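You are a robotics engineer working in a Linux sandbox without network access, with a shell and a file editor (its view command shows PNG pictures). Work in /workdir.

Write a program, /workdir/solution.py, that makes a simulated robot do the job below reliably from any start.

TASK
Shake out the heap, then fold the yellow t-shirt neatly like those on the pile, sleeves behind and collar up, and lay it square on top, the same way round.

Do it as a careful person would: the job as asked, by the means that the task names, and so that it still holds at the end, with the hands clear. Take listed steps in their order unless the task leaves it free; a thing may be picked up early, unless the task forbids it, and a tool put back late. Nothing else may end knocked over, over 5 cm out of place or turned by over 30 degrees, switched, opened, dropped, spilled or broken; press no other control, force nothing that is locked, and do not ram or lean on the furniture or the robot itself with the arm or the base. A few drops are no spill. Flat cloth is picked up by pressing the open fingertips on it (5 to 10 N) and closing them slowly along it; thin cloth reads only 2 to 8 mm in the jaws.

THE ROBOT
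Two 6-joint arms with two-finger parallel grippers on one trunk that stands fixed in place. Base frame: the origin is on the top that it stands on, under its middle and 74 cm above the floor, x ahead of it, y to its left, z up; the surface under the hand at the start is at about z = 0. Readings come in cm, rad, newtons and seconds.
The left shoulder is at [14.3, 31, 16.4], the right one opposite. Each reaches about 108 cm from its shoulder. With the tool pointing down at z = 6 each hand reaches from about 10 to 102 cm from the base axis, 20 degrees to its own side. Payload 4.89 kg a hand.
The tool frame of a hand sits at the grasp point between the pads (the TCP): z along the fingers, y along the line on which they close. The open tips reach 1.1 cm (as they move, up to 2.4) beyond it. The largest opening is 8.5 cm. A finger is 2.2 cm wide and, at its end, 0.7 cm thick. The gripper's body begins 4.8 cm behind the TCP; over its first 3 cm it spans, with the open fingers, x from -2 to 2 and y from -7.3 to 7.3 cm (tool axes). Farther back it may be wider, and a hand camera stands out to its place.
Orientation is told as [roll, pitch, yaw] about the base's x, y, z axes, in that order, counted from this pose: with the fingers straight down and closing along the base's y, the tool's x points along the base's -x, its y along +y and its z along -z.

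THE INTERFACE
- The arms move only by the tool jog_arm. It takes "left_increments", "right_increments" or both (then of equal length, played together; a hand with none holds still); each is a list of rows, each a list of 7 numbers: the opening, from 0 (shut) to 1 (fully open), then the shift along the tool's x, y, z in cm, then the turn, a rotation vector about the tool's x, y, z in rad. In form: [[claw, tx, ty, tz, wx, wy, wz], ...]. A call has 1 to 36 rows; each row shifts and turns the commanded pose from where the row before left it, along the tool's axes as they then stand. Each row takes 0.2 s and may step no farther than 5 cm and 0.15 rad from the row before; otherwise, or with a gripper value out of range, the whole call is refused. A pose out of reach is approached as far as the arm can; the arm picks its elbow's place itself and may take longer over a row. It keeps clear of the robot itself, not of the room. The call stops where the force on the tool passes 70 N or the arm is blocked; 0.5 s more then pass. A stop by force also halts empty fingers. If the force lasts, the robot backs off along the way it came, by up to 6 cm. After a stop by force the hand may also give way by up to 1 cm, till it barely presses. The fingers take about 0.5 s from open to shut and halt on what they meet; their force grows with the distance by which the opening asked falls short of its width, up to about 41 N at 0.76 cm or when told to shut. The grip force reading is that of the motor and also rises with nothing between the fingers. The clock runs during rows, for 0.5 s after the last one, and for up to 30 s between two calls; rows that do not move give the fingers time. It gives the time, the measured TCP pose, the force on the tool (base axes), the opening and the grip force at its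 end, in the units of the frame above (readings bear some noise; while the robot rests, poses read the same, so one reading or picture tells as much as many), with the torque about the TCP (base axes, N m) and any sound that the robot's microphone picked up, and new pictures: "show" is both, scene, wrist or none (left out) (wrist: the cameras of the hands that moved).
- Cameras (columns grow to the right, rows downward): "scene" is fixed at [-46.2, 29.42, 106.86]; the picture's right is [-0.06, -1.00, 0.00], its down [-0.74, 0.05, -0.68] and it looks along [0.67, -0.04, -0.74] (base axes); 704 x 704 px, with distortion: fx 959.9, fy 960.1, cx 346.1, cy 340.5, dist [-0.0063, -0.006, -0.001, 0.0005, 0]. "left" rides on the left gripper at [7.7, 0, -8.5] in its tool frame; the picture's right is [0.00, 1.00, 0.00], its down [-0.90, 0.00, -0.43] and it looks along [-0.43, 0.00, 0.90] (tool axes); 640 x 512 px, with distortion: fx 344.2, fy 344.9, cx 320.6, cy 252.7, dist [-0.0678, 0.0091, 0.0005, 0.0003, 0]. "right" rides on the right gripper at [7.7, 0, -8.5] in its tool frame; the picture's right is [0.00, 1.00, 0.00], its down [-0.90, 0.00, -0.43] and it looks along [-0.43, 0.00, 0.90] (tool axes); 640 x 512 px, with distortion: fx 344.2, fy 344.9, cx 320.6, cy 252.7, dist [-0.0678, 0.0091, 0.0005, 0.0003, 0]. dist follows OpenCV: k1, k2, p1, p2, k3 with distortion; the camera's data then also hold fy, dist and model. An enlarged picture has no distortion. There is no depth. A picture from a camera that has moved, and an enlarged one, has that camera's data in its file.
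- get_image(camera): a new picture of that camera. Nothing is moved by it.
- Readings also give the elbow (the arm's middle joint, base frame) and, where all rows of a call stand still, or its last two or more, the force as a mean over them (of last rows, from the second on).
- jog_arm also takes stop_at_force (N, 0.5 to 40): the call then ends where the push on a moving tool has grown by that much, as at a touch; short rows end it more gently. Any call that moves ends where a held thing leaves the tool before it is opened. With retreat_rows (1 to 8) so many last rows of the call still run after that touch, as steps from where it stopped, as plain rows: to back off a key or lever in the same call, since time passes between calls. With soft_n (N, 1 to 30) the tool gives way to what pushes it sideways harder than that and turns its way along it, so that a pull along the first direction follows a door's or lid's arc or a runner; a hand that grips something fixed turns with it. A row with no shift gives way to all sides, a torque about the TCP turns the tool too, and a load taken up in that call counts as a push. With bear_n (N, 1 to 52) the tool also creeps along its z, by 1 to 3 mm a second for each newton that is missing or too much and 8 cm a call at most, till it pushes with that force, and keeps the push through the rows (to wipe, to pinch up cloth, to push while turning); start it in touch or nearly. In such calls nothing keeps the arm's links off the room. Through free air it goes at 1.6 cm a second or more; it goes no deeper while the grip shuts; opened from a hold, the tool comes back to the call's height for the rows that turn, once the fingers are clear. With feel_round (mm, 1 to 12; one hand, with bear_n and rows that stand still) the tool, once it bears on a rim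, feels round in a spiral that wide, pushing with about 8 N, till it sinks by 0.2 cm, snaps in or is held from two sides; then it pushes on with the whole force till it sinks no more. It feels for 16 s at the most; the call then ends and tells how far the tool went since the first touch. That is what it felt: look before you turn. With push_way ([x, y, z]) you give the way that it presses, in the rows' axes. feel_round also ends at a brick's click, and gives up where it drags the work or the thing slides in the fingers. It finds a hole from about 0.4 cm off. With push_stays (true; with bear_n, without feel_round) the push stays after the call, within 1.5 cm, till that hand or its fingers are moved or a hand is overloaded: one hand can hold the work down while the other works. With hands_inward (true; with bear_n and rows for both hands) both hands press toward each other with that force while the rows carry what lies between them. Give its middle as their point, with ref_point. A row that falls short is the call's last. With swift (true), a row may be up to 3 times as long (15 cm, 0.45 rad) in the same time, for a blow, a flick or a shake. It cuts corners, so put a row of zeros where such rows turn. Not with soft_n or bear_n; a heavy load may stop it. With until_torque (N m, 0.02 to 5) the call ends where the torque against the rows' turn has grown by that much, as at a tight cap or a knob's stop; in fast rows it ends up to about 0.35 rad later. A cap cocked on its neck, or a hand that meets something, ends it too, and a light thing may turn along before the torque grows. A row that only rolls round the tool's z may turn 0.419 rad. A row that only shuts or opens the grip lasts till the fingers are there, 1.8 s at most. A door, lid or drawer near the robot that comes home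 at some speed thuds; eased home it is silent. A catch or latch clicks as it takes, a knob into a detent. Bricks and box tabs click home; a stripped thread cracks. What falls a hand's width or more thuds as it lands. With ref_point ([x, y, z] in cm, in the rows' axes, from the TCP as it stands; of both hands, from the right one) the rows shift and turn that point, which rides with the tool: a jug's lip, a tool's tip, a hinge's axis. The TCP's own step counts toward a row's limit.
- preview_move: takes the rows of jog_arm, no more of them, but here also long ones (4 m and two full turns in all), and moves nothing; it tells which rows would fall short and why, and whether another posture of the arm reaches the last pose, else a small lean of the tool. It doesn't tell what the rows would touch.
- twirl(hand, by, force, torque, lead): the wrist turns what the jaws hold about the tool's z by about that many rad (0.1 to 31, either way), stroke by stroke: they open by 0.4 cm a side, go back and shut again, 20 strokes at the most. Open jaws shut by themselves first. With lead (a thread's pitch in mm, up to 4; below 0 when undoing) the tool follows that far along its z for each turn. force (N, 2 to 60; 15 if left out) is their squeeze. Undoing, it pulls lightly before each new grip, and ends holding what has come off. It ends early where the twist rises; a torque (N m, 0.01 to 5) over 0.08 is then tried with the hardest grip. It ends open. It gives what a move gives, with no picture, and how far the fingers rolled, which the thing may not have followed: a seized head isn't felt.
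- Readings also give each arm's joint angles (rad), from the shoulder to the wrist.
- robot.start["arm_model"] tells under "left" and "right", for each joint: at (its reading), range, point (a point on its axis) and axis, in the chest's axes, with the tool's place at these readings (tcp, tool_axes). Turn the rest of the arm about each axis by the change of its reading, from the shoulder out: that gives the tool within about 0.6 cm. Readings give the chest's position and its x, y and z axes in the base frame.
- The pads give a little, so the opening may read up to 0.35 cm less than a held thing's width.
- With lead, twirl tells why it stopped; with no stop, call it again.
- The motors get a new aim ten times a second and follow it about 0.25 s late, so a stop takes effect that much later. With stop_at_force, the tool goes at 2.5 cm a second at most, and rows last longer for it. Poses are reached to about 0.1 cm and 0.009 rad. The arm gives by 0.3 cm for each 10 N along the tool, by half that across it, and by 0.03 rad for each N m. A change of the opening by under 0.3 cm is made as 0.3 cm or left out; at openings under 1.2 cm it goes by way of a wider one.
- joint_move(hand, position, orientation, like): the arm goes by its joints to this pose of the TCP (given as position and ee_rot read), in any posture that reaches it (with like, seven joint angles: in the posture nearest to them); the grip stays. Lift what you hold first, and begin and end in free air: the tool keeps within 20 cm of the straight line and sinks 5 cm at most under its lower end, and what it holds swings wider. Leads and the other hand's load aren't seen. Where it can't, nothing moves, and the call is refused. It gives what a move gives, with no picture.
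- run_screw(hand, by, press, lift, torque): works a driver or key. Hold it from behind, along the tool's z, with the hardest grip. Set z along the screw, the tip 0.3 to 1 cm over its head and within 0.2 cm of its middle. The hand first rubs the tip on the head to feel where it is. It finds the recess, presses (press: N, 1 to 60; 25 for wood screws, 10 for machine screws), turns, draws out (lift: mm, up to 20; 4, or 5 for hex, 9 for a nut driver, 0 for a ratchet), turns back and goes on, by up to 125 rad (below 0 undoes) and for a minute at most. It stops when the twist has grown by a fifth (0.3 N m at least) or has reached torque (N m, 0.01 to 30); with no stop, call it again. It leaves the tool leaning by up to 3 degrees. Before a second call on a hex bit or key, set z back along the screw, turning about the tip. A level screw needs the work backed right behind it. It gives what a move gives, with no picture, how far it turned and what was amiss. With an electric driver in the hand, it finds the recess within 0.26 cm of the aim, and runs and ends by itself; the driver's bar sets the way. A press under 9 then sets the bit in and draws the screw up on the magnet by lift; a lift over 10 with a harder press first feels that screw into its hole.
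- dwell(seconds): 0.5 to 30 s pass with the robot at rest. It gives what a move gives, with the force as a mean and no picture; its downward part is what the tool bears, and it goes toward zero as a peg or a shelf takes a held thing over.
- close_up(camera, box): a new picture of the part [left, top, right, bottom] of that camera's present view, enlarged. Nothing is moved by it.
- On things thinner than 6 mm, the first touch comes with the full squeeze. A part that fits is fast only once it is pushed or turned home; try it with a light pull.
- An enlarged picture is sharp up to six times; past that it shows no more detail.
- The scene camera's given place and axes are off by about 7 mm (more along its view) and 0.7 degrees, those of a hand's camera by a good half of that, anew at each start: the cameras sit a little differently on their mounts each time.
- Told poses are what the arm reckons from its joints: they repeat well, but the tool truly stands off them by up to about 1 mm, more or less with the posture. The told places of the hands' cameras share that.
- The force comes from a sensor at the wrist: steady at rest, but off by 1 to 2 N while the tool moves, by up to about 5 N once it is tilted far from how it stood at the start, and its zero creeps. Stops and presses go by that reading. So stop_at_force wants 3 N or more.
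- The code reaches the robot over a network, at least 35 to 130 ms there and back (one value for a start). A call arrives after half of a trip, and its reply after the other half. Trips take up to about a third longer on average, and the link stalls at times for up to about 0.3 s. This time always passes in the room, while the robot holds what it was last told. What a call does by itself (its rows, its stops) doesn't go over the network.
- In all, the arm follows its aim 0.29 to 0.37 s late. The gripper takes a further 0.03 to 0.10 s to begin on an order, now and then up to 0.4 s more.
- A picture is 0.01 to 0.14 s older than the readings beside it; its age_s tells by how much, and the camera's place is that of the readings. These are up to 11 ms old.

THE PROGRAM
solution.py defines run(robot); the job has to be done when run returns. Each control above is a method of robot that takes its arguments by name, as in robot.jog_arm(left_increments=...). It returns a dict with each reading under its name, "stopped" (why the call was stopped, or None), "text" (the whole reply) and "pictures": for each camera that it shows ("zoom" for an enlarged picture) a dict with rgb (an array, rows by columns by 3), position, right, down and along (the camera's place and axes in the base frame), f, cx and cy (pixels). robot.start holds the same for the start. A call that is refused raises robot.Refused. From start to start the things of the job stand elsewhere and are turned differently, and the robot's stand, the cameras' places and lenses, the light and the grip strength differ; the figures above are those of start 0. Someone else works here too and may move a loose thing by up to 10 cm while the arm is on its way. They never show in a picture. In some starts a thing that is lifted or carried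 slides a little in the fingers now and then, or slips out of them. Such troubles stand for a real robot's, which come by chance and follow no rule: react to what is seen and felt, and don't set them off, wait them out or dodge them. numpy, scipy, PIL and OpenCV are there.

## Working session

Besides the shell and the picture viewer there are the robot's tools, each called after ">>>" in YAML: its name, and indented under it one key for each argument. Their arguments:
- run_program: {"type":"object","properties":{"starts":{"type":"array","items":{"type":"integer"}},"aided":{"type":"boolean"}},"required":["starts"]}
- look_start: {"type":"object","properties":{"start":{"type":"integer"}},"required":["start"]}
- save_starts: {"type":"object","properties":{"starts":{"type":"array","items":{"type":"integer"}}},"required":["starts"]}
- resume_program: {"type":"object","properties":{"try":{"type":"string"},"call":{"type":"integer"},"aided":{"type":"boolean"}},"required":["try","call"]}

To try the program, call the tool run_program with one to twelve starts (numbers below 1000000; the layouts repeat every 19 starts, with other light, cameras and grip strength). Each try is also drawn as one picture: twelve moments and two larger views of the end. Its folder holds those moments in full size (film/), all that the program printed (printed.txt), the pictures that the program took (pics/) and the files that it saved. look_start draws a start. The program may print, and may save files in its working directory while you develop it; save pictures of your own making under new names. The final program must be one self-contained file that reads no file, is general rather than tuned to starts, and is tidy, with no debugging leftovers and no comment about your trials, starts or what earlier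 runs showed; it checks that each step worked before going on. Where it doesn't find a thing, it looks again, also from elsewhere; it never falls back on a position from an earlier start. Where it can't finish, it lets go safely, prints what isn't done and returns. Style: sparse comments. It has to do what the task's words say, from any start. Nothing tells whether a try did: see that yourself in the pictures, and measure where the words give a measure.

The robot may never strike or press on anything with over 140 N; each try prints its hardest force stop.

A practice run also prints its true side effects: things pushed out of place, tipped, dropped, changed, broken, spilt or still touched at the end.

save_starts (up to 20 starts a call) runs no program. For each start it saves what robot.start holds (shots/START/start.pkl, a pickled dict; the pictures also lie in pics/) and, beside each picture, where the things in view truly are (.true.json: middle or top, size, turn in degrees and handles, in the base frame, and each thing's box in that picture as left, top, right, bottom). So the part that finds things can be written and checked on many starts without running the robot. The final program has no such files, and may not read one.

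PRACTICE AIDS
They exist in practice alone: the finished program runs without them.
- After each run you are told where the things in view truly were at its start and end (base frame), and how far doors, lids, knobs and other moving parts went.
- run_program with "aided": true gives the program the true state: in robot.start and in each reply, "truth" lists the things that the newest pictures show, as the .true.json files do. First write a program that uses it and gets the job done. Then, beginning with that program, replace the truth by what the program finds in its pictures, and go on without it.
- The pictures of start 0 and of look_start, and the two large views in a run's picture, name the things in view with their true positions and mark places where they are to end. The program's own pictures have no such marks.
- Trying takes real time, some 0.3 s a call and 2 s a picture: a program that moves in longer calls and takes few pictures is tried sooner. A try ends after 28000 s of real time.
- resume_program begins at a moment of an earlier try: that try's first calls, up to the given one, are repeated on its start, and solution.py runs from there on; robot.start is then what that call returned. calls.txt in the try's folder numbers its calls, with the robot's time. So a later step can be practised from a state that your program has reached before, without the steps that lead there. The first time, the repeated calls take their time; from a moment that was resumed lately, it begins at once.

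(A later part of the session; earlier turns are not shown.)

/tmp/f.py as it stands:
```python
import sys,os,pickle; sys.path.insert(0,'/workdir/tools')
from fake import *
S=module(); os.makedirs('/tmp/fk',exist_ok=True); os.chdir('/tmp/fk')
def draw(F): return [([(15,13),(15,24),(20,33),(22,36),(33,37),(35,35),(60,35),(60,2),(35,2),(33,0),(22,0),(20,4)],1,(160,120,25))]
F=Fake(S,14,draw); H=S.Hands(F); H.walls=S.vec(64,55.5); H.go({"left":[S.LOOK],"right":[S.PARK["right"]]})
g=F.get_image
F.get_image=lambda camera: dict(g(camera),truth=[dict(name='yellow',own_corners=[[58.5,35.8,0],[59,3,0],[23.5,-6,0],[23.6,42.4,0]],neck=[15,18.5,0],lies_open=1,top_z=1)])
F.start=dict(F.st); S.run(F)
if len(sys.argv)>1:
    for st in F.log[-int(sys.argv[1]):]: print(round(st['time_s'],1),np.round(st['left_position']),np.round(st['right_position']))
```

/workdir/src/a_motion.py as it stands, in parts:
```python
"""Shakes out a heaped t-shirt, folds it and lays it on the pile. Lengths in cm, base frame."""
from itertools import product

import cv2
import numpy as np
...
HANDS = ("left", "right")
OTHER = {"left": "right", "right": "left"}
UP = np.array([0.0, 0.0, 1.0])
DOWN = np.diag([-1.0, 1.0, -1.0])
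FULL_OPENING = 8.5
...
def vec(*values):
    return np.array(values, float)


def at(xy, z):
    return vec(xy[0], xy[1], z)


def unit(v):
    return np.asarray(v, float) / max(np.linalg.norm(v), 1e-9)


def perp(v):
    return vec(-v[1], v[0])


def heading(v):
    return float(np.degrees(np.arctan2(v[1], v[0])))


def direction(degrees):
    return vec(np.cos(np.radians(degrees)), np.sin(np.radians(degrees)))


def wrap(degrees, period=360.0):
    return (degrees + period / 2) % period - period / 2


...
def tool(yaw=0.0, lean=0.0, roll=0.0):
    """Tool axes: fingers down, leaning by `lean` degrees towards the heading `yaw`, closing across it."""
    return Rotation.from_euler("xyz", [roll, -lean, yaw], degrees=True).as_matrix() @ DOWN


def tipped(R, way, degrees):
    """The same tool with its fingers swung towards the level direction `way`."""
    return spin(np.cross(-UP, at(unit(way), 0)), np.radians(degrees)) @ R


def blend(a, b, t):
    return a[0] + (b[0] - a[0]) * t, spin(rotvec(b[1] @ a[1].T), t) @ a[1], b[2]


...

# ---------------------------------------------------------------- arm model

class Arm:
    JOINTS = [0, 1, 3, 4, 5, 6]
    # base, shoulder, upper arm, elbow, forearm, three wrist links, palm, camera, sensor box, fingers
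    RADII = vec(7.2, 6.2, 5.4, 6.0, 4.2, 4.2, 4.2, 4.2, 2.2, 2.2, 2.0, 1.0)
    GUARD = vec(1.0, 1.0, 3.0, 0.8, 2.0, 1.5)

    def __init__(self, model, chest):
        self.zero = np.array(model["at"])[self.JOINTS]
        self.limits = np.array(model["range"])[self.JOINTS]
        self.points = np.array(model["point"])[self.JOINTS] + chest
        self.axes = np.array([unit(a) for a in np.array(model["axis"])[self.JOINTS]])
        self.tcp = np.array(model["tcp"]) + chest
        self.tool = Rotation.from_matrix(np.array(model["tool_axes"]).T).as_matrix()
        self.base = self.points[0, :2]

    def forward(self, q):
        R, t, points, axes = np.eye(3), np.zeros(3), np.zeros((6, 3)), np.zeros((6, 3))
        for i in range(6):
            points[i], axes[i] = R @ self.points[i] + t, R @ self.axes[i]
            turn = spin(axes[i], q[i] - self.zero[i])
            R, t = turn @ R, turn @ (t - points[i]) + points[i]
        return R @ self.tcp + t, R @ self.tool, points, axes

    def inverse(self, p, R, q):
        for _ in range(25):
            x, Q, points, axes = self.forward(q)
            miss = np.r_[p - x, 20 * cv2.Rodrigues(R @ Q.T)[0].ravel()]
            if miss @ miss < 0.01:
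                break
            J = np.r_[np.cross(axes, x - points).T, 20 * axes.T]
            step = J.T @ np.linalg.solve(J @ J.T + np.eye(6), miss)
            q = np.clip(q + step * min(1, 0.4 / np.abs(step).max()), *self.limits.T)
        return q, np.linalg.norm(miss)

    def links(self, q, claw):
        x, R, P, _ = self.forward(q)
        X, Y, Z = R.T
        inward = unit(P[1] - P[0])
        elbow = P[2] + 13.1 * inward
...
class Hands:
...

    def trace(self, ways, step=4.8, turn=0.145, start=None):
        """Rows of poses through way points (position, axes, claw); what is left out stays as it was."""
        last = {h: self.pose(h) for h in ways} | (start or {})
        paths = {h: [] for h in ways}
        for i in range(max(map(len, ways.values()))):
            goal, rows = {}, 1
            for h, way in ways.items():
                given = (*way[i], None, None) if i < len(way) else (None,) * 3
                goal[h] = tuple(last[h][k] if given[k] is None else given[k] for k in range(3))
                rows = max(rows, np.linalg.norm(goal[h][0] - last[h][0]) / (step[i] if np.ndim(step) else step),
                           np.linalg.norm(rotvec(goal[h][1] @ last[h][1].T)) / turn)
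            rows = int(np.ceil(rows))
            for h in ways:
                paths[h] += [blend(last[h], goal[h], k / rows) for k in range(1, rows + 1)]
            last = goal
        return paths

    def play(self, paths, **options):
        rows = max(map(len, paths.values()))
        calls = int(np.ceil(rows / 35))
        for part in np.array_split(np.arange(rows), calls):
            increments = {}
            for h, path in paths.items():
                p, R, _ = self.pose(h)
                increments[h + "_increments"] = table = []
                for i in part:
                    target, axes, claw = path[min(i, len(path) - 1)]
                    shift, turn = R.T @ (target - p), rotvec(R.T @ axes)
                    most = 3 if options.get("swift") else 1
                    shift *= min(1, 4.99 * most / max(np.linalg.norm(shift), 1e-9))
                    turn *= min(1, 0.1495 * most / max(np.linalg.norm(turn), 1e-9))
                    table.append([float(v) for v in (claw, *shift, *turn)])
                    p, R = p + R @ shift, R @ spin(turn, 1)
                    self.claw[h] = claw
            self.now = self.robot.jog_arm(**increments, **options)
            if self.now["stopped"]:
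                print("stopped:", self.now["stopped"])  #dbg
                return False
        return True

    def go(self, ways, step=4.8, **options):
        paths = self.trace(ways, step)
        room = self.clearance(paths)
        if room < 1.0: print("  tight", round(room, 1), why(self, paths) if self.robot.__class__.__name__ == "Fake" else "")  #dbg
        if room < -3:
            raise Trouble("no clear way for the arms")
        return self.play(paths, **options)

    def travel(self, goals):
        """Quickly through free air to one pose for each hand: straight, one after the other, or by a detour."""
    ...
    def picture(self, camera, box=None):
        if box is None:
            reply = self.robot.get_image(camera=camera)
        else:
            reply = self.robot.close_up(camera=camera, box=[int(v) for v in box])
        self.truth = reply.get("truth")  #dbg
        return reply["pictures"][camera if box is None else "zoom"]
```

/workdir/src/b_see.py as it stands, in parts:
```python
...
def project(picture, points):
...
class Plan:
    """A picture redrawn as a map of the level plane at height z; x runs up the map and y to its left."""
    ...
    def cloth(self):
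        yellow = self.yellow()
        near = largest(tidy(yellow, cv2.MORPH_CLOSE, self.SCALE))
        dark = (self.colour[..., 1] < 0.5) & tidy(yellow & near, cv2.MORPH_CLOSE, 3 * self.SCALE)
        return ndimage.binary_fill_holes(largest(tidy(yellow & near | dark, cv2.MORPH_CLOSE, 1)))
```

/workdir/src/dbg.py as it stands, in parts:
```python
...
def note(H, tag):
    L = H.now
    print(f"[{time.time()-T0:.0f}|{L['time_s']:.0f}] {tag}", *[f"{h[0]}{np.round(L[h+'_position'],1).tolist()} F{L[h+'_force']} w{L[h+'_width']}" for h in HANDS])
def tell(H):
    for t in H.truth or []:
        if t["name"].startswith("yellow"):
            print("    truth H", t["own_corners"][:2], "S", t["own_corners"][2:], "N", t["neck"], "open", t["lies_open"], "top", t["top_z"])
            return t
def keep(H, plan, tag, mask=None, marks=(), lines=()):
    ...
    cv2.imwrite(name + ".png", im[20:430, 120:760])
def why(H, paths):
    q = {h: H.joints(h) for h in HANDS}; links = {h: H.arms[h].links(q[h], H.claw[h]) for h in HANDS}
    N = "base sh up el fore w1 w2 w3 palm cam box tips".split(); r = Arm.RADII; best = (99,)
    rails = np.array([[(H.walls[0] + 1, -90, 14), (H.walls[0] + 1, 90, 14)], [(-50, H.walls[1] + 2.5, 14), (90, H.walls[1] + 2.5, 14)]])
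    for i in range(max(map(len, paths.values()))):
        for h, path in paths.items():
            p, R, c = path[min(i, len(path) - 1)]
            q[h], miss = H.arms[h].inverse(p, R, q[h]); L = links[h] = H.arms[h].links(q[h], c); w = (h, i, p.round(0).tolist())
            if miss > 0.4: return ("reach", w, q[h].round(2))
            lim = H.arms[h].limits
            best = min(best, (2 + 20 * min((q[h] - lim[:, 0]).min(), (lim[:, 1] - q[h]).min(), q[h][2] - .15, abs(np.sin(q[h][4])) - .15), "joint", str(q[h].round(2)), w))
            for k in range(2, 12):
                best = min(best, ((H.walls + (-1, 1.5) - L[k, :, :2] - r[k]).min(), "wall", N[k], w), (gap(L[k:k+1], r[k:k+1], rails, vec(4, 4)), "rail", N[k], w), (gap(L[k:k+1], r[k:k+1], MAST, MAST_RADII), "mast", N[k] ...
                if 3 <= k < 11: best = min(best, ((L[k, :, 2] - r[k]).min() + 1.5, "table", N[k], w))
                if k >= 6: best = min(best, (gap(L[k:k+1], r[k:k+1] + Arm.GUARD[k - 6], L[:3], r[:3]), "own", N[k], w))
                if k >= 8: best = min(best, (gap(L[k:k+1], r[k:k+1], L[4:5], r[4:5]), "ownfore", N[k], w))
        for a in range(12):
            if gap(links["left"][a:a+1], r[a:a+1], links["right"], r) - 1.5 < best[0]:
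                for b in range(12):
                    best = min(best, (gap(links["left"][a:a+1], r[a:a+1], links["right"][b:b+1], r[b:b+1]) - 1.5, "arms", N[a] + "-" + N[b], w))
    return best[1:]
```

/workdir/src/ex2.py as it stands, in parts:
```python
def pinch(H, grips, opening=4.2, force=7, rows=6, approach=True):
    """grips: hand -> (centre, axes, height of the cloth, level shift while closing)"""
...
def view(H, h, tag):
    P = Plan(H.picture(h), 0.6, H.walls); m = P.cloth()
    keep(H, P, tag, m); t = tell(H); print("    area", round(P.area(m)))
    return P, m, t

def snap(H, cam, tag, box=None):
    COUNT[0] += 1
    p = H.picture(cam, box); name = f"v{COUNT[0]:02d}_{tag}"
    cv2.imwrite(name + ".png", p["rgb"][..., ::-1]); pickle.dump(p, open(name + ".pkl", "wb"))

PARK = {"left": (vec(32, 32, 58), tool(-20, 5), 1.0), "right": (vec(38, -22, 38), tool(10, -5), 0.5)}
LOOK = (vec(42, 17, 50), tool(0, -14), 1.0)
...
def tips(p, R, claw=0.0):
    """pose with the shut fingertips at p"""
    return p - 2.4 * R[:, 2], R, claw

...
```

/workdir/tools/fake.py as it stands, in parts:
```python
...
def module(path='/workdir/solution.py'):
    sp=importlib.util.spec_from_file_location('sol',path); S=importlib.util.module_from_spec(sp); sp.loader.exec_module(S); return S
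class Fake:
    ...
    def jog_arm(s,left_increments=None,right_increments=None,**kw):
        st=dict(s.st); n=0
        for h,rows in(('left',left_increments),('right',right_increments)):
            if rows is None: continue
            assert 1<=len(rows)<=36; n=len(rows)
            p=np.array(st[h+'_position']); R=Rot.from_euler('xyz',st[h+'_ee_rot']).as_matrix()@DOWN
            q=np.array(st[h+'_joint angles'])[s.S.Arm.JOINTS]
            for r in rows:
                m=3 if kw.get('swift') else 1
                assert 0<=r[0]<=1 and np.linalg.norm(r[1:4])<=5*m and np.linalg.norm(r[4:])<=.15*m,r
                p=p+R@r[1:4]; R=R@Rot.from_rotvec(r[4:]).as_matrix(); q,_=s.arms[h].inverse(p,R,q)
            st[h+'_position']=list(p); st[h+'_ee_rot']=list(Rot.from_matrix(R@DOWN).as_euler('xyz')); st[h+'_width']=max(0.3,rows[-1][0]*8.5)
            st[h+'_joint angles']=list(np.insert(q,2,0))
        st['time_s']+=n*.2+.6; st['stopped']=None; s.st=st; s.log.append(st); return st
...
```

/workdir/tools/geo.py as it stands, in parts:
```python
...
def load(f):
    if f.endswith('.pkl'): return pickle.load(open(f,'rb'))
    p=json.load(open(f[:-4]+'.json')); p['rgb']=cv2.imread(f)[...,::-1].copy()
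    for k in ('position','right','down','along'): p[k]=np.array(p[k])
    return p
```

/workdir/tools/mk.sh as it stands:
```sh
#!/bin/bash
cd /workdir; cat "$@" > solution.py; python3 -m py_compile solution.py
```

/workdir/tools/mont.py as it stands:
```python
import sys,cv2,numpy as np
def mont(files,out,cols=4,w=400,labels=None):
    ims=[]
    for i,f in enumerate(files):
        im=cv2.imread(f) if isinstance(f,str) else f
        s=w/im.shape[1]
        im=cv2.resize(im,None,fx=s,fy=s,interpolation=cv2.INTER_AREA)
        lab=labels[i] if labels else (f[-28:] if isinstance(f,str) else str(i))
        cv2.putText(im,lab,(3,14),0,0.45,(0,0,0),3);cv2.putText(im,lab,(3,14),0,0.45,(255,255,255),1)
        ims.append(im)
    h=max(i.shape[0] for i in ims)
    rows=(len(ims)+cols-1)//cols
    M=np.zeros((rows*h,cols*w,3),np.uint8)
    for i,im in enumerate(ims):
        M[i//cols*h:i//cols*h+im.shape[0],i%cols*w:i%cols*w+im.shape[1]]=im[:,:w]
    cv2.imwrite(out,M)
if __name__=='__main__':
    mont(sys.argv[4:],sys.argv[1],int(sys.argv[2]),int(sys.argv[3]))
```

```bash
cd /workdir; python3 - <<'E'
s=open('src/a_motion.py').read()
head=s[:s.index("# ---------------------------------------------------------------- arm model")]
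new=head+'''# ---------------------------------------------------------------- arm model

class Arm:
    """Kinematics and a capsule outline of one arm, for many joint settings at once."""
    JOINTS = [0, 1, 3, 4, 5, 6]
    # base, shoulder, upper arm, elbow, forearm, three wrist links, palm, camera, sensor box, fingers
    RADII = vec(7.2, 6.2, 5.4, 6.0, 4.2, 4.2, 4.2, 4.2, 2.2, 2.2, 2.0, 1.0)
    GUARD = vec(1.0, 1.0, 3.0, 0.8, 2.0, 1.5)

    def __init__(self, model, chest):
        self.zero = np.array(model["at"])[self.JOINTS]
        self.limits = np.array(model["range"])[self.JOINTS]
        self.points = np.array(model["point"])[self.JOINTS] + chest
        self.axes = np.array([unit(a) for a in np.array(model["axis"])[self.JOINTS]])
        self.skew = np.array([np.cross(np.eye(3), a) for a in self.axes])
        self.tcp = np.array(model["tcp"]) + chest
        self.tool = Rotation.from_matrix(np.array(model["tool_axes"]).T).as_matrix()

    def forward(self, q):
        angle = (q - self.zero)[..., None, None]
        turns = np.eye(3) + np.sin(angle) * self.skew + (1 - np.cos(angle)) * (self.skew @ self.skew)
        R, t, points, axes = np.eye(3), np.zeros((len(q), 3)), np.zeros((len(q), 6, 3)), np.zeros((len(q), 6, 3))
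        for i in range(6):
            points[:, i], axes[:, i] = R @ self.points[i] + t, R @ self.axes[i]
            R = R @ turns[:, i]
            t = points[:, i] - R @ self.points[i]
        return R @ self.tcp + t, R @ self.tool, points, axes

    def inverse(self, p, R, q):
        for _ in range(10):
            x, Q, points, axes = self.forward(q)
            miss = np.hstack([p - x, 10 * np.cross(Q, R, axis=1).sum(2)])
            if np.abs(miss).max() < 0.1:
                break
            J = np.dstack([np.cross(axes, x[:, None] - points), 20 * axes])
            step = (J @ np.linalg.solve(J.transpose(0, 2, 1) @ J + np.eye(6), miss[..., None]))[..., 0]
            q = np.clip(q + step / np.maximum(1, np.abs(step).max(1, keepdims=True) / 0.4), *self.limits.T)
        return q, np.linalg.norm(miss, axis=1)

    def links(self, q, claw):
        x, R, P, _ = self.forward(q)
        X, Y, Z = R.transpose(2, 0, 1)
        P, claw = P.transpose(1, 0, 2), np.reshape(claw, (-1, 1))
        inward = unit(P[1] - P[0])
        elbow, palm = P[2] + 13.1 * inward, (3.6 + 1.6 * claw) * Y
        return np.array([(P[0] - 16 * UP, P[0] + UP), (P[0], P[1] + 1.5 * inward), (P[1], elbow),
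                         (elbow + 1.5 * inward, P[2]), (P[2], P[3]), (P[3] - 1.8 * inward, P[4]),
                         (P[4] - 1.8 * unit(P[5] - P[4]), P[5]), (P[5] - 1.8 * Z, x - 14 * Z),
                         (x - 7 * Z - palm, x - 7 * Z + palm),
                         (x - 12 * Z + 3 * X, x - 10.5 * Z + 9.5 * X),
                         (x - 9.5 * Z - 4.5 * X, x - 13 * Z - 4.5 * X),
                         (x - 4.3 * claw * Y, x + 4.3 * claw * Y)]).transpose(2, 0, 1, 3)


MAST = np.array([[(0, 0, 0), (0, 0, 3)], [(-6, 0, 11), (6, 0, 11)], [(-2, 0, 10), (-16, 0, 70)]], float)
MAST_RADII = vec(5.5, 3.0, 2.5)


def gap(A, ra, B, rb):
    """Least distance between two sets of capsules, for each leading index."""
    def dot(u, v):
        return np.einsum("...k,...k", u, v)
    a, b = (A[..., 1, :] - A[..., 0, :])[..., :, None, :], (B[..., 1, :] - B[..., 0, :])[..., None, :, :]
    r = A[..., :, None, 0, :] - B[..., None, :, 0, :]
    aa, bb, ab, ar, br = dot(a, a) + 1e-6, dot(b, b) + 1e-6, dot(a, b), dot(a, r), dot(b, r)
    s = np.clip((ab * br - ar * bb) / (aa * bb - ab * ab), 0, 1)
    t = np.clip((ab * s + br) / bb, 0, 1)
    s = np.clip((ab * t - ar) / aa, 0, 1)
    return (np.linalg.norm(r + s[..., None] * a - t[..., None] * b, axis=-1) - ra[:, None] - rb).min((-1, -2))


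# ---------------------------------------------------------------- moving

READY = {"left": (vec(40, 26, 32), tool(-20, -5), None), "right": (vec(40, -18, 32), tool(20, -5), None)}


class Hands:
    def __init__(self, robot):
        self.robot = robot
        self.now = robot.start
        if "arm_model" not in self.now:  #dbg
            self.now = dict(self.now, arm_model=pickle.load(open("/workdir/shots/14/start.pkl", "rb"))["arm_model"])  #dbg
        chest = vec(*self.now["chest position"])
        self.arms = {h: Arm(self.now["arm_model"][h], chest) for h in HANDS}
        self.claw = {h: float(np.clip(self.width(h) / FULL_OPENING, 0, 1)) for h in HANDS}
        self.walls = None

    def width(self, hand):
        return self.now[hand + "_width"]

    def force(self, hand):
        return vec(*self.now[hand + "_force"])

    def position(self, hand):
        return vec(*self.now[hand + "_position"])

    def axes(self, hand):
        return Rotation.from_euler("xyz", self.now[hand + "_ee_rot"]).as_matrix() @ DOWN

    def pose(self, hand):
        return self.position(hand), self.axes(hand), self.claw[hand]

    def joints(self, hand):
        return vec(*self.now[hand + "_joint angles"])[Arm.JOINTS]

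    def room(self, links):
        """Clearance of one arm from the walls, the table, the mast and itself."""
        r = Arm.RADII
        rails = np.array([[(self.walls[0] + 1, -90, 14), (self.walls[0] + 1, 90, 14)],
                          [(-50, self.walls[1] + 2.5, 14), (90, self.walls[1] + 2.5, 14)]])
        return np.min([(self.walls + (-1, 1.5) - links[:, 2:, :, :2] - r[2:, None, None]).min((1, 2, 3)),
                       gap(links[:, 2:], r[2:], np.vstack([rails, MAST]), np.r_[4, 4, MAST_RADII]),
                       (links[:, 3:11, :, 2] - r[3:11, None]).min((1, 2)) + 1.5,
                       gap(links[:, 6:], r[6:] + Arm.GUARD, links[:, :3], r[:3]),
                       gap(links[:, 8:], r[8:], links[:, 4:5], r[4:5])], 0)

    def follow(self, hand, paths, lead=0):
        """The arm's links along equally long paths, and each path's own clearance (far below zero when out of reach)."""
        arm = self.arms[hand]
        P, R, claw = (np.array([[pose[k] for pose in path] for path in paths]) for k in range(3))
        q = np.tile(self.joints(hand), (len(paths), 1))
        p0, R0, _ = self.pose(hand)
        turn = Rotation.from_matrix(R[:, 0] @ R0.T).as_rotvec()
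        for k in np.arange(1, lead) / lead:
            q, _ = arm.inverse(p0 + k * (P[:, 0] - p0), Rotation.from_rotvec(k * turn).as_matrix() @ R0, q)
        settings, misses = [], []
        for i in range(P.shape[1]):
            q, miss = arm.inverse(P[:, i], R[:, i], q)
            settings.append(q)
            misses.append(miss)
        q, miss = np.stack(settings, 1).reshape(-1, 6), np.stack(misses, 1).ravel()
        links = arm.links(q, claw.ravel())
        slack = np.c_[q - arm.limits[:, 0], arm.limits[:, 1] - q, q[:, 2] - 0.15, np.abs(np.sin(q[:, 4])) - 0.15].min(1)
        room = np.where(miss > 0.5, -20 - miss, np.minimum(self.room(links), 2 + 20 * slack))
        return links.reshape(*claw.shape, *links.shape[1:]), room.reshape(claw.shape).min(1)

    @staticmethod
    def apart(one, other):
        return gap(one, Arm.RADII, other, Arm.RADII).min(-1) - 3

    def clearance(self, paths):
        followed = {h: self.follow(h, [paths.get(h) or [self.pose(h)]]) for h in HANDS}
        return min(*(followed[h][1][0] for h in paths), self.apart(followed["left"][0], followed["right"][0])[0])

    def choose(self, options, enough=2.0):
        """Of each hand's (cost, way) options, those that are cheap and leave room; also how much room."""
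        ranked = []
        for h, choices in options.items():
            cost = np.array([choice[0] for choice in choices])
            links, room = self.follow(h, [choice[1] for choice in choices], lead=5)
            order = np.argsort(cost - 2 * np.minimum(room, enough))[:60]
            ranked.append((order, cost[order], links[order], room[order]))
        picks = np.indices([len(entry[0]) for entry in ranked]).reshape(len(ranked), -1)
        cost = sum(entry[1][pick] for entry, pick in zip(ranked, picks))
        room = np.min([entry[3][pick] for entry, pick in zip(ranked, picks)], 0)
        unchecked = np.full(len(room), len(ranked) > 1)
        while True:
            order = np.argsort(cost - 2 * np.minimum(room, enough))
            if not unchecked[order[0]]:
                break
            batch = order[unchecked[order]][:30]
            room[batch] = np.minimum(room[batch], self.apart(*(entry[2][pick[batch]] for entry, pick in zip(ranked, picks))))
            unchecked[batch] = False
        best = order[0]
        print("    choose: room %.1f cost %.1f" % (room[best], cost[best]))  #dbg
        return {h: options[h][entry[0][pick[best]]][1] for h, entry, pick in zip(options, ranked, picks)}, room[best]

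'''
rest=s[s.index("    def trace("):]
rest=rest.replace('''                return False
        return True

    def go(''','''                return False
        off = max(np.linalg.norm(self.position(h) - path[-1][0]) for h, path in paths.items())
        if off > 1.5 and "bear_n" not in options: print("fell short", round(off, 1), self.now.get("text", "")[:300])  #dbg
        return off < 1.5 or "bear_n" in options

    def go(''')
rest=rest.replace('''why(self, paths) if self.robot.__class__.__name__ == "Fake" else "")''','''why(self, paths))''')
new=new.replace("from itertools import product\n\n","").replace("""    return np.asarray(v, float) / max(np.linalg.norm(v), 1e-9)""","""    return v / np.maximum(np.linalg.norm(v, axis=-1, keepdims=True), 1e-9)""")
open('src/a_motion.py','w').write(new+rest)
s=open('src/dbg.py').read()
s=s[:s.index("def why(")]+'''def why(H, paths):
    N = "base sh up el fore w1 w2 w3 palm cam box tips".split(); r = Arm.RADII; best = (99,)
    rails = np.array([[(H.walls[0] + 1, -90, 14), (H.walls[0] + 1, 90, 14)], [(-50, H.walls[1] + 2.5, 14), (90, H.walls[1] + 2.5, 14)]])
    F = {h: H.follow(h, [paths.get(h) or [H.pose(h)]]) for h in HANDS}
    def see(g, *tag):
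        nonlocal best
        i = int(np.argmin(g))
        if g[i] < best[0]: best = (round(float(g[i]), 1), *tag, i)
    for h in paths:
        L = F[h][0][0]
        for k in range(2, 12):
            see((H.walls + (-1, 1.5) - L[:, k, :, :2] - r[k]).min((1, 2)), h, "wall", N[k]); see(gap(L[:, k:k+1], r[k:k+1], rails, vec(4, 4)), h, "rail", N[k]); see(gap(L[:, k:k+1], r[k:k+1], MAST, MAST_RADII), h, "mast", N[k])
            if 3 <= k < 11: see((L[:, k, :, 2] - r[k]).min(1) + 1.5, h, "table", N[k])
            if k >= 6: see(gap(L[:, k:k+1], r[k:k+1] + Arm.GUARD[k - 6], L[:, :3], r[:3]), h, "own", N[k])
            if k >= 8: see(gap(L[:, k:k+1], r[k:k+1], L[:, 4:5], r[4:5]), h, "ownfore", N[k])
        see(F[h][1] + 0.05, h, "joint/reach")
    for a in range(12):
        for b in range(12):
            see(gap(F["left"][0][0][:, a:a+1], r[a:a+1], F["right"][0][0][:, b:b+1], r[b:b+1]) - 3, "arms", N[a] + "-" + N[b])
    return best
'''
open('src/dbg.py','w').write(s)
s=open('tools/fake.py').read()
s=s.replace("q,_=s.arms[h].inverse(p,R,q)","q=s.arms[h].inverse(p[None],R[None],q[None])[0][0]")
open('tools/fake.py','w').write(s)
E
tools/mk.sh src/a_motion.py src/b_see.py src/dbg.py src/ex2.py src/e9.py; time python3 /tmp/f.py; python3 -c "
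import pickle;m=pickle.load(open('shots/14/start.pkl','rb'))['arm_model'];print(m['left']['range'],m['right']['range'])"
```

```text
    choose: room 1.5 cost 2.3
    left [array([ -0., -15.,   0.]), array([-36., -12.,   9.])]
    right [array([ 0.,  0., 20.]), array([ 0.,  0., 20.])]
[0|8] pinched in 3.0 l[55.7, 5.0, 3.3] F[0.0, 0.0, 0.0] w0.3 r[24.1, -3.4, 3.1] F[0.0, 0.0, 0.0] w0.3
    truth H [[58.5, 35.8, 0], [59, 3, 0]] S [[23.5, -6, 0], [23.6, 42.4, 0]] N [15, 18.5, 0] open 1 top 1
[0|12] folded l[55.6, 12.5, 3.4] F[0.0, 0.0, 0.0] w0.3 r[24.0, 19.1, 4.2] F[0.0, 0.0, 0.0] w0.3
    truth H [[58.5, 35.8, 0], [59, 3, 0]] S [[23.5, -6, 0], [23.6, 42.4, 0]] N [15, 18.5, 0] open 1 top 1
    truth H [[58.5, 35.8, 0], [59, 3, 0]] S [[23.5, -6, 0], [23.6, 42.4, 0]] N [15, 18.5, 0] open 1 top 1
    area 1480
    choose: room 1.8 cost 2.7
    left [array([  0.,  15., -20.]), array([36., 24., -8.])]
    right [array([  0., -15.,  20.]), array([ 36., -24.,   8.])]
[1|22] pinched in 3.0 l[24.6, 39.7, 3.3] F[0.0, 0.0, 0.0] w0.3 r[55.4, 32.5, 3.3] F[0.0, 0.0, 0.0] w0.3
    truth H [[58.5, 35.8, 0], [59, 3, 0]] S [[23.5, -6, 0], [23.6, 42.4, 0]] N [15, 18.5, 0] open 1 top 1
[1|26] folded l[24.7, 18.2, 3.6] F[0.0, 0.0, 0.0] w0.3 r[55.4, 25.6, 3.3] F[0.0, 0.0, 0.0] w0.3
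    truth H [[58.5, 35.8, 0], [59, 3, 0]] S [[23.5, -6, 0], [23.6, 42.4, 0]] N [15, 18.5, 0] open 1 top 1
  tight -0.0 (-0.0, 'arms', 'w3-w2', 3)
  tight travel -0.3 (-0.3, 'arms', 'box-w2', 0)
    truth H [[58.5, 35.8, 0], [59, 3, 0]] S [[23.5, -6, 0], [23.6, 42.4, 0]] N [15, 18.5, 0] open 1 top 1
    area 1480
[[-2.96706, 2.96706], [-1.65806, 1.95477], [0.0, 0.0], [0.03491, 2.86234], [-1.15192, 4.76475], [-2.96706, 2.96706], [-3.05433, 3.05433]] [[-2.96706, 2.96706], [-1.65806, 1.95477], [0.0, 0.0], [0.03491, 2.86234], [-1.15192, 4.76475], [-2.96706, 2.96706], [-3.05433, 3.05433]]
real	0m2.527s
user	0m2.270s
sys	0m0.224s
```

```bash
cd /workdir; cat > src/e10.py <<'E'

def euler(R): return Rotation.from_matrix(R @ DOWN).as_euler("xyz", degrees=True).round(0)

def across(way, leans, tilts, slack=(0, -15, 15)):
    """(cost, yaw, axes): closing along `way`; lean about the closing line; tilt of the fingers towards `way`"""
    return [(abs(dy) / 20 + abs(lean) / 30 + tc, yaw, tipped(tool(yaw, lean), way, tilt))
            for dy in slack for yaw in (wrap(heading(way) - 90 + dy), wrap(heading(way) + 90 + dy)) for lean in leans for tilt, tc in tilts]

def half(H, hem, down, length):
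    side = perp(down); options = {}; grips = {}
    for h, s in zip(HANDS, (1, -1)):
        grips[h] = g = hem + s * 7.6 * side - 2.2 * down
        options[h] = [(c, [(at(g, 2) - 12 * R[:, 2], R, 0.5), tips(at(g, 0.3), R, 0.5)]) for c, yaw, R in across(down, (0, -12, 12, -25, 25), [(0, 0), (8, 0.3), (14, 0.8), (20, 2)])]
    ways, room = H.choose(options, 1.5)
    print([euler(ways[h][0][1]) for h in HANDS])
    H.travel({h: ways[h][0] for h in HANDS})
    pinch(H, {h: (grips[h], ways[h][0][1], 2.0, -1.0 * down) for h in HANDS})
    for h in HANDS:
        start = grips[h] - down; end = grips[h] + (2.2 - length + 4.8) * down; R0 = H.axes(h); r = np.linalg.norm(end - start) / 2
        options[h] = []
        for c, yaw, R in across(down, (0, -15, 15, -30, 30), [(15, 0), (0, 0.2), (-12, 0.6), (-24, 1.2), (-36, 2)]):
            if R[:, 1] @ R0[:, 1] < 0: continue
            way = [tips(at((start + end) / 2 + r * np.cos(f) * down, 0.5 + 3 * u + 0.62 * r * np.sin(f)), blend((0, R0, 0), (0, R, 0), u)[1]) for u in np.linspace(0, 1, 7)[1:] for f in [np.pi * u]]
            options[h].append((c, way + [tips(at(end, 3.5), R, 0.3), tips(at(end - 4.5 * down, 3.2), R, 0.3), tips(at(end - 3 * down, 9), R, 0.3)]))
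    ways, room = H.choose(options, 1.5)
    print([euler(ways[h][-1][1]) for h in HANDS])
    H.go({h: ways[h][:3] for h in HANDS}, step=3.5); snap(H, "scene", "mid")
    H.go({h: ways[h][3:6] for h in HANDS}, step=3.5); note(H, "over"); snap(H, "scene", "over"); tell(H)
    H.go({h: ways[h][6:7] for h in HANDS}); snap(H, "scene", "open"); tell(H)
    H.go({h: ways[h][7:] for h in HANDS}, step=2)
    H.travel({"left": LOOK, "right": PARK["right"]})
    P, m, t = view(H, "left", "half")
    snap(H, "scene", "half", (350, 330, 560, 500))
    return P, m

def transfer(H, P, m, down, centre, u):
    P = Plan(P.picture, 2.0, H.walls); m = P.cloth()
    pts = P.xy[m]; a, b = pts @ down, pts @ perp(down)
    b0 = (np.percentile(b, 2) + np.percentile(b, 98)) / 2; a1 = np.percentile(a[abs(b - b0) < 4], 99.5)
    print("pack", a.min().round(1), a1.round(1), np.percentile(b, [1, 99]).round(1))
    g = (a1 - 1.6) * down + b0 * perp(down)
    R0 = tool(heading(down) - 90)
    H.travel({"left": (at(g, 14), R0, 0.62), "right": (vec(24, -64, 40), tool(-70, -10), 0.3)})
    pinch(H, {"left": (g, R0, 3.2, -1.3 * down)}, opening=5.2)
    snap(H, "scene", "pinch", (350, 330, 560, 500))
    H.go({"left": [tips(at(g - 4 * down, 11), R0), tips(at(g - 11 * down, 20), R0), tips(at(g - 14 * down, 28), R0)]}, step=3.5); note(H, "lifted")
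    snap(H, "scene", "lift"); tell(H)
    options = []
    for c, yaw, R in across(u, (0, -15, 15, -30, 30), [(30, 0), (15, 0.2), (0, 0.5), (-15, 1), (-30, 2)], (0,)):
        if R[:, 1] @ R0[:, 1] > 0:
            R1 = tool(yaw)
            options.append((c, [tips(at(centre + 20 * u, 27), R1), tips(at(centre + 17 * u, 24), R1), tips(at(centre + 8 * u, 22), R1), tips(at(centre - 3 * u, 14), blend((0, R1, 0), (0, R, 0), 0.6)[1]), tips(at(centre - 9.5 * u, 8.5), R)]))
    ways, room = H.choose({"left": options}); way = ways["left"]; print(euler(way[-1][1]))
    H.go({"left": way[:2]}, step=3.5); snap(H, "scene", "front"); snap(H, "left", "front"); tell(H)
    H.go({"left": way[2:4]}, step=3); snap(H, "scene", "drape"); snap(H, "left", "drape"); tell(H)
    H.go({"left": way[4:]}, step=3); note(H, "placed"); snap(H, "scene", "placed"); tell(H)
    p, R, _ = H.pose("left")
    H.go({"left": [(p, R, 0.35)]})
    H.go({"left": [(p - at(3 * u, 0), R, 0.35), (p - at(3 * u, -8), R, 0.35)]}, step=2)
    H.travel({"left": (at(centre + vec(8, 0), 40), tool(0, -14), 1.0)})
    P = Plan(H.picture("left"), 8, H.walls); keep(H, P, "end", P.cloth()); tell(H)
    snap(H, "scene", "end", (150, 470, 400, 670))

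def run(robot):
    H = Hands(robot); H.walls = vec(64, 55.5)
    down = unit(vec(1, 0.01))
    P, m = half(H, vec(58.8, 19.4), down, 45.0)
    transfer(H, P, m, down, vec(17.4, -18.7), direction(9))
E
tools/mk.sh src/a_motion.py src/b_see.py src/dbg.py src/ex2.py src/e10.py; cat > /tmp/f.py <<'E'
import sys,os,pickle; sys.path.insert(0,'/workdir/tools')
from fake import *
S=module(); os.makedirs('/tmp/fk',exist_ok=True); os.chdir('/tmp/fk')
def draw(F): return [([(14,8),(14,30),(37,30),(37,8)],2,(160,120,25))]
F=Fake(S,14,draw); H=S.Hands(F); H.walls=S.vec(64,55.5); H.go({"left":[S.LOOK],"right":[S.PARK["right"]]})
F.close_up=lambda camera,box: dict(pictures=dict(zoom=F.start['pictures']['scene']))
F.start=dict(F.st); S.run(F)
if len(sys.argv)>1:
    for st in F.log[-int(sys.argv[1]):]: print(round(st['time_s'],1),np.round(st['left_position']),np.round(st['right_position']),np.round(st['right_joint angles'],2))
E
python3 /tmp/f.py 1
```

```text
    choose: room 1.1 cost 2.0
[array([ 14.,   0., -89.]), array([-14., -12.,  94.])]
  tight 0.2 (0.2, 'right', 'rail', 'palm', 2)
[0|8] pinched in 3.0 l[55.0, 27.0, 4.8] F[0.0, 0.0, 0.0] w0.3 r[55.2, 11.2, 5.0] F[0.0, 0.0, 0.0] w0.3
    choose: room 1.9 cost 2.9
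[array([-25.,  14., -96.]), array([  0., -30.,  91.])]
[0|12] over l[19.5, 26.0, 5.6] F[0.0, 0.0, 0.0] w0.3 r[18.7, 10.2, 5.6] F[0.0, 0.0, 0.0] w0.3
    area 532
pack 14.2 37.2 [ 8.  29.5]
[1|23] pinched in 3.0 l[34.1, 19.1, 5.4] F[0.0, 0.0, 0.0] w0.3 r[24.0, -64.0, 40.0] F[0.0, 0.0, 0.0] w2.55
  tight -1.8 (-1.8, 'left', 'wall', 'el', 9)
[1|25] lifted l[21.4, 18.9, 30.4] F[0.0, 0.0, 0.0] w0.3 r[24.0, -64.0, 40.0] F[0.0, 0.0, 0.0] w2.55
    choose: room 4.5 cost 0.0
[ 30.   0. -81.]
  tight -1.5 (-1.5, 'left', 'wall', 'el', 0)
  tight -2.7 (-2.7, 'arms', 'box-up', 6)
[1|32] placed l[6.8, -20.4, 10.6] F[0.0, 0.0, 0.0] w0.3 r[24.0, -64.0, 40.0] F[0.0, 0.0, 0.0] w2.55
  tight travel -7.7 (-7.7, 'arms', 'w3-w2', 13)Traceback (most recent call last):
  File "/tmp/f.py", line 7, in <module>
    F.start=dict(F.st); S.run(F)
                        ~~~~~^^^
  File "/workdir/solution.py", line 562, in run
    transfer(H, P, m, down, vec(17.4, -18.7), direction(9))
    ~~~~~~~~^^^^^^^^^^^^^^^^^^^^^^^^^^^^^^^^^^^^^^^^^^^^^^^
  File "/workdir/solution.py", line 554, in transfer
    H.travel({"left": (at(centre + vec(8, 0), 40), tool(0, -14), 1.0)})
    ~~~~~~~~^^^^^^^^^^^^^^^^^^^^^^^^^^^^^^^^^^^^^^^^^^^^^^^^^^^^^^^^^^^
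  File "/workdir/solution.py", line 309, in travel
    raise Trouble("no clear way for the arms")
sol.Trouble: no clear way for the arms
```

```bash
cd /workdir; python3 - <<'E'
s=open('src/a_motion.py').read()
s=s.replace('''lead=5)
''','''lead=5)
            if len(options) == 1:
                room = np.minimum(room, self.apart(links, self.follow(OTHER[h], [[self.pose(OTHER[h])]])[0]))
''')
open('src/a_motion.py','w').write(s)
s=open('src/e10.py').read()
s=s.replace("(vec(24, -64, 40), tool(-70, -10), 0.3)","(vec(12, -72, 40), tool(-95, 0), 0.3)")
s=s.replace("[tips(at(g - 4 * down, 11), R0), tips(at(g - 11 * down, 20), R0), tips(at(g - 14 * down, 28), R0)]","[tips(at(g - 3 * down, 11), R0), tips(at(g - 5 * down, 20), R0), tips(at(g - 3 * down, 28), R0)]")
s=s.replace('''    H.travel({"left": (at(centre + vec(8, 0), 40), tool(0, -14), 1.0)})''','''    H.go({"left": [(at(centre + vec(5, 3), 30), tool(-60, 0))]})
    H.travel({"left": (at(centre + vec(10, 3), 40), tool(0, -14), 1.0)})''')
open('src/e10.py','w').write(s)
E
tools/mk.sh src/a_motion.py src/b_see.py src/dbg.py src/ex2.py src/e10.py;python3 /tmp/f.py 1
```

```text
    choose: room 1.1 cost 2.0
[array([ 14.,   0., -89.]), array([-14., -12.,  94.])]
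  tight 0.2 (0.2, 'right', 'rail', 'palm', 2)
[0|8] pinched in 3.0 l[55.0, 27.0, 4.8] F[0.0, 0.0, 0.0] w0.3 r[55.2, 11.2, 5.0] F[0.0, 0.0, 0.0] w0.3
    choose: room 1.9 cost 2.9
[array([-25.,  14., -96.]), array([  0., -30.,  91.])]
[0|12] over l[19.5, 26.0, 5.6] F[0.0, 0.0, 0.0] w0.3 r[18.7, 10.2, 5.6] F[0.0, 0.0, 0.0] w0.3
    area 532
pack 14.2 37.2 [ 8.  29.5]
[1|23] pinched in 3.0 l[34.1, 19.1, 5.4] F[0.0, 0.0, 0.0] w0.3 r[12.0, -72.0, 40.0] F[0.0, 0.0, 0.0] w2.55
[1|25] lifted l[32.4, 19.0, 30.4] F[0.0, 0.0, 0.0] w0.3 r[12.0, -72.0, 40.0] F[0.0, 0.0, 0.0] w2.55
    choose: room 1.1 cost 0.0
[ 30.   0. -81.]
[1|32] placed l[6.8, -20.4, 10.6] F[0.0, 0.0, 0.0] w0.3 r[12.0, -72.0, 40.0] F[0.0, 0.0, 0.0] w2.55
  tight -1.2 (-1.2, 'arms', 'w3-el', 3)
  tight travel -2.2 (-2.2, 'arms', 'cam-el', 11)Traceback (most recent call last):
  File "/tmp/f.py", line 7, in <module>
    F.start=dict(F.st); S.run(F)
                        ~~~~~^^^
  File "/workdir/solution.py", line 565, in run
    transfer(H, P, m, down, vec(17.4, -18.7), direction(9))
    ~~~~~~~~^^^^^^^^^^^^^^^^^^^^^^^^^^^^^^^^^^^^^^^^^^^^^^^
  File "/workdir/solution.py", line 557, in transfer
    H.travel({"left": (at(centre + vec(10, 3), 40), tool(0, -14), 1.0)})
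    ~~~~~~~~^^^^^^^^^^^^^^^^^^^^^^^^^^^^^^^^^^^^^^^^^^^^^^^^^^^^^^^^^^^^
  File "/workdir/solution.py", line 311, in travel
    raise Trouble("no clear way for the arms")
sol.Trouble: no clear way for the arms
```

```bash
cd /workdir; python3 - <<'E'
import pickle,numpy as np,cv2,sys
sys.path.insert(0,'tools'); from geo import project
ims=[]
for s in range(19):
    st=pickle.load(open(f'shots/{s}/start.pkl','rb'))
    for cam,p in st['pictures'].items():
        uv=project(p,np.array([[20,-75,10],[20,-85,30]])); h,w=p['rgb'].shape[:2]
        if ((uv>0)&(uv<(w,h))).all(1).any():
            im=p['rgb'][...,::-1].copy()
            for u in uv:
                if np.isfinite(u).all(): cv2.circle(im,tuple(u.astype(int).tolist()),6,(0,0,255),2)
            im=cv2.resize(im,(400,400)); cv2.putText(im,f'{s} {cam} {np.round(p["position"])}',(5,15),0,0.5,(0,255,255)); ims.append(im)
print(len(ims))
while len(ims)%4: ims.append(ims[0]*0)
cv2.imwrite('view/a.png',np.vstack([np.hstack(ims[i:i+4]) for i in range(0,min(len(ims),12),4)]))
E
```

```text
0Traceback (most recent call last):
  File "<stdin>", line 15, in <module>
    return _nx.concatenate(arrs, 0, dtype=dtype, casting=casting)
           ~~~~~~~~~~~~~~~^^^^^^^^^^^^^^^^^^^^^^^^^^^^^^^^^^^^^^^
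ValueError: need at least one array to concatenate
```

View /workdir/view/a.png

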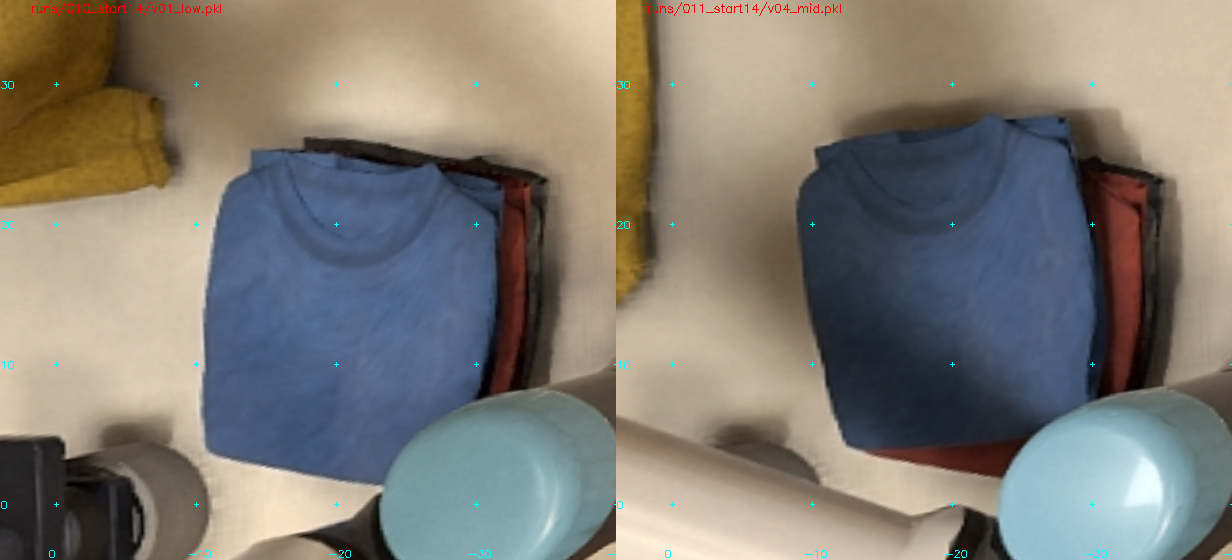

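```bash
cd /workdir; sed -i 's/(vec(12, -72, 40), tool(-95, 0), 0.3)})/(vec(15, -82, 54), tool(-95, 0), 0.3)}); snap(H, "right", "park")/' src/e10.py; tools/mk.sh src/a_motion.py src/b_see.py src/dbg.py src/ex2.py src/e10.py;python3 /tmp/f.py 1
```

```text
    choose: room 1.1 cost 2.0
[array([ 14.,   0., -89.]), array([-14., -12.,  94.])]
  tight 0.2 (0.2, 'right', 'rail', 'palm', 2)
[0|8] pinched in 3.0 l[55.0, 27.0, 4.8] F[0.0, 0.0, 0.0] w0.3 r[55.2, 11.2, 5.0] F[0.0, 0.0, 0.0] w0.3
    choose: room 1.9 cost 2.9
[array([-25.,  14., -96.]), array([  0., -30.,  91.])]
[0|12] over l[19.5, 26.0, 5.6] F[0.0, 0.0, 0.0] w0.3 r[18.7, 10.2, 5.6] F[0.0, 0.0, 0.0] w0.3
    area 532
pack 14.2 37.2 [ 8.  29.5]
[1|23] pinched in 3.0 l[34.1, 19.1, 5.4] F[0.0, 0.0, 0.0] w0.3 r[15.0, -82.0, 54.0] F[0.0, 0.0, 0.0] w2.55
[1|25] lifted l[32.4, 19.0, 30.4] F[0.0, 0.0, 0.0] w0.3 r[15.0, -82.0, 54.0] F[0.0, 0.0, 0.0] w2.55
    choose: room 4.5 cost 0.0
[ 30.   0. -81.]
[1|32] placed l[6.8, -20.4, 10.6] F[0.0, 0.0, 0.0] w0.3 r[15.0, -82.0, 54.0] F[0.0, 0.0, 0.0] w2.55
37.6 [ 27. -16.  40.] [ 15. -82.  54.] [-1.68 -0.12  0.    1.17  1.05  1.57 -0.02]
```

>>> resume_program:
  try: "011_start14"
  call: 79
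  aided: true

```text
start 14: the program ran to its end; ended at 229 s after 35 calls; force stops 2, the hardest at 72 N; side effects: none; picture: runs/012_start14/film.png
truly, at the start (base frame, cm): yellow t-shirt middle [30.5, 26.7, 3.5], its own corners (two of the hem, then the upper outer ends) [[22.4, 27.7, 0.2], [30.2, 29.0, 0.1], [31.4, 16.7, 0.1], [24.9, 34.4, 0.3]], the middle of its top edge [39.3, 20.8, 0.2], 17% lying open; folded blue t-shirt middle [14.9, -19.7, 5.2], turned -96.0 degrees; folded red t-shirt middle [15.0, -20.8, 3.1], turned -95.0 degrees
truly, at the end (base frame, cm): yellow t-shirt middle [34.8, 18.8, 0.8], its own corners (two of the hem, then the upper outer ends) [[58.3, 24.8, 1.9], [59.1, 13.5, 2.0], [23.7, 17.7, 0.9], [23.3, 17.9, 2.9]], the middle of its top edge [14.8, 18.1, 0.2], 54% lying open; folded blue t-shirt middle [17.4, -18.7, 5.2], turned -81.0 degrees; folded red t-shirt middle [15.0, -20.8, 3.1], turned -95.0 degrees; folded grey t-shirt middle [15.6, -20.4, 1.0], turned -98.0 degrees
    choose: room 1.1 cost 2.0
[array([ 14.,   0., -89.]), array([-14., -12.,  94.])]
  tight 0.2 (0.2, 'right', 'rail', 'palm', 2)
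stopped: stopped in row 3 (right hand): the force on the tool passed its limit at 70 N (the readings are from after the stop); the commanded pose is now the measured one
[171|191] pinched in 3.2 l[55.1, 27.0, 4.7] F[0.3, 0.3, 0.8] w0.0 r[55.2, 11.2, 4.9] F[-0.8, -0.7, -0.3] w0.0
    choose: room 1.8 cost 2.9
[array([-25.,  14., -96.]), array([  0., -30.,  91.])]
[186|196] over l[19.4, 26.1, 5.7] F[1.1, 0.7, 0.4] w0.0 r[18.7, 10.1, 5.6] F[-0.6, 0.1, 0.1] w0.0
    truth H [[58.3, 24.8, 1.9], [59.1, 13.5, 2.0]] S [[23.7, 17.7, 1.0], [23.4, 18.1, 3.1]] N [14.9, 18.3, 0.2] open 0.53 top 4.0
    truth H [[58.3, 24.8, 1.9], [59.1, 13.5, 2.0]] S [[23.7, 17.7, 0.9], [23.4, 18.0, 3.0]] N [14.9, 18.3, 0.2] open 0.53 top 3.8
    truth H [[58.3, 24.8, 1.9], [59.1, 13.5, 2.0]] S [[23.7, 17.7, 0.9], [23.3, 17.9, 2.9]] N [14.8, 18.1, 0.2] open 0.54 top 3.9
    area 943
pack 14.0 58.5 [ 8.5 29.2]
  tight travel -0.5 (-0.5, 'left', 'wall', 'palm', 8)
  tight -2.2 (-2.2, 'left', 'rail', 'palm', 2)
stopped: stopped in row 3 (left hand): the force on the tool passed its limit at 72 N (the readings are from after the stop); the commanded pose is now the measured one
[229|210] pinched in 3.4 l[55.2, 19.6, 13.6] F[0.2, 0.1, 0.7] w0.0 r[15.0, -81.9, 54.5] F[0.4, -0.1, 0.0] w2.59
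[233|212] lifted l[53.8, 19.4, 30.4] F[0.5, 0.1, 0.2] w0.0 r[15.0, -81.9, 54.5] F[0.1, -0.3, 0.0] w2.59
    truth H [[58.3, 24.8, 1.9], [59.1, 13.5, 2.0]] S [[23.7, 17.7, 0.9], [23.3, 17.9, 2.9]] N [14.8, 18.1, 0.2] open 0.54 top 3.9
    choose: room 4.5 cost 0.0
[ 30.   0. -81.]
    truth H [[58.3, 24.8, 1.9], [59.1, 13.5, 2.0]] S [[23.7, 17.7, 0.9], [23.3, 17.9, 2.9]] N [14.8, 18.1, 0.2] open 0.54 top 3.9
    truth H [[58.3, 24.8, 1.9], [59.1, 13.5, 2.0]] S [[23.7, 17.7, 0.9], [23.3, 17.9, 2.9]] N [14.8, 18.1, 0.2] open 0.54 top 3.9
[248|221] placed l[6.8, -20.4, 10.6] F[0.8, 0.1, 0.5] w0.0 r[15.0, -81.9, 54.5] F[0.2, -0.3, 0.0] w2.59
    truth H [[58.3, 24.8, 1.9], [59.1, 13.5, 2.0]] S [[23.7, 17.7, 0.9], [23.3, 17.9, 2.9]] N [14.8, 18.1, 0.2] open 0.54 top 3.9
    truth H [[58.3, 24.8, 1.9], [59.1, 13.5, 2.0]] S [[23.7, 17.7, 0.9], [23.3, 17.9, 2.9]] N [14.8, 18.1, 0.2] open 0.54 top 3.9
```

```bash
cd /workdir; R=$(ls -d runs/* | tail -1); python3 tools/mont.py view/a.png 4 420 $R/v*.png; grep -n get_image $R/calls.txt | tail -14
```

```text
74:74 176.0 s get_image
79:79 182.1 s get_image
85:85 193.7 s get_image
87:87 196.4 s get_image
89:89 197.6 s get_image
92:92 201.8 s get_image
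95:95 205.2 s get_image
100:100 212.3 s get_image
102:102 216.1 s get_image
103:103 216.3 s get_image
105:105 219.1 s get_image
106:106 219.3 s get_image
108:108 221.0 s get_image
113:113 228.1 s get_image
```

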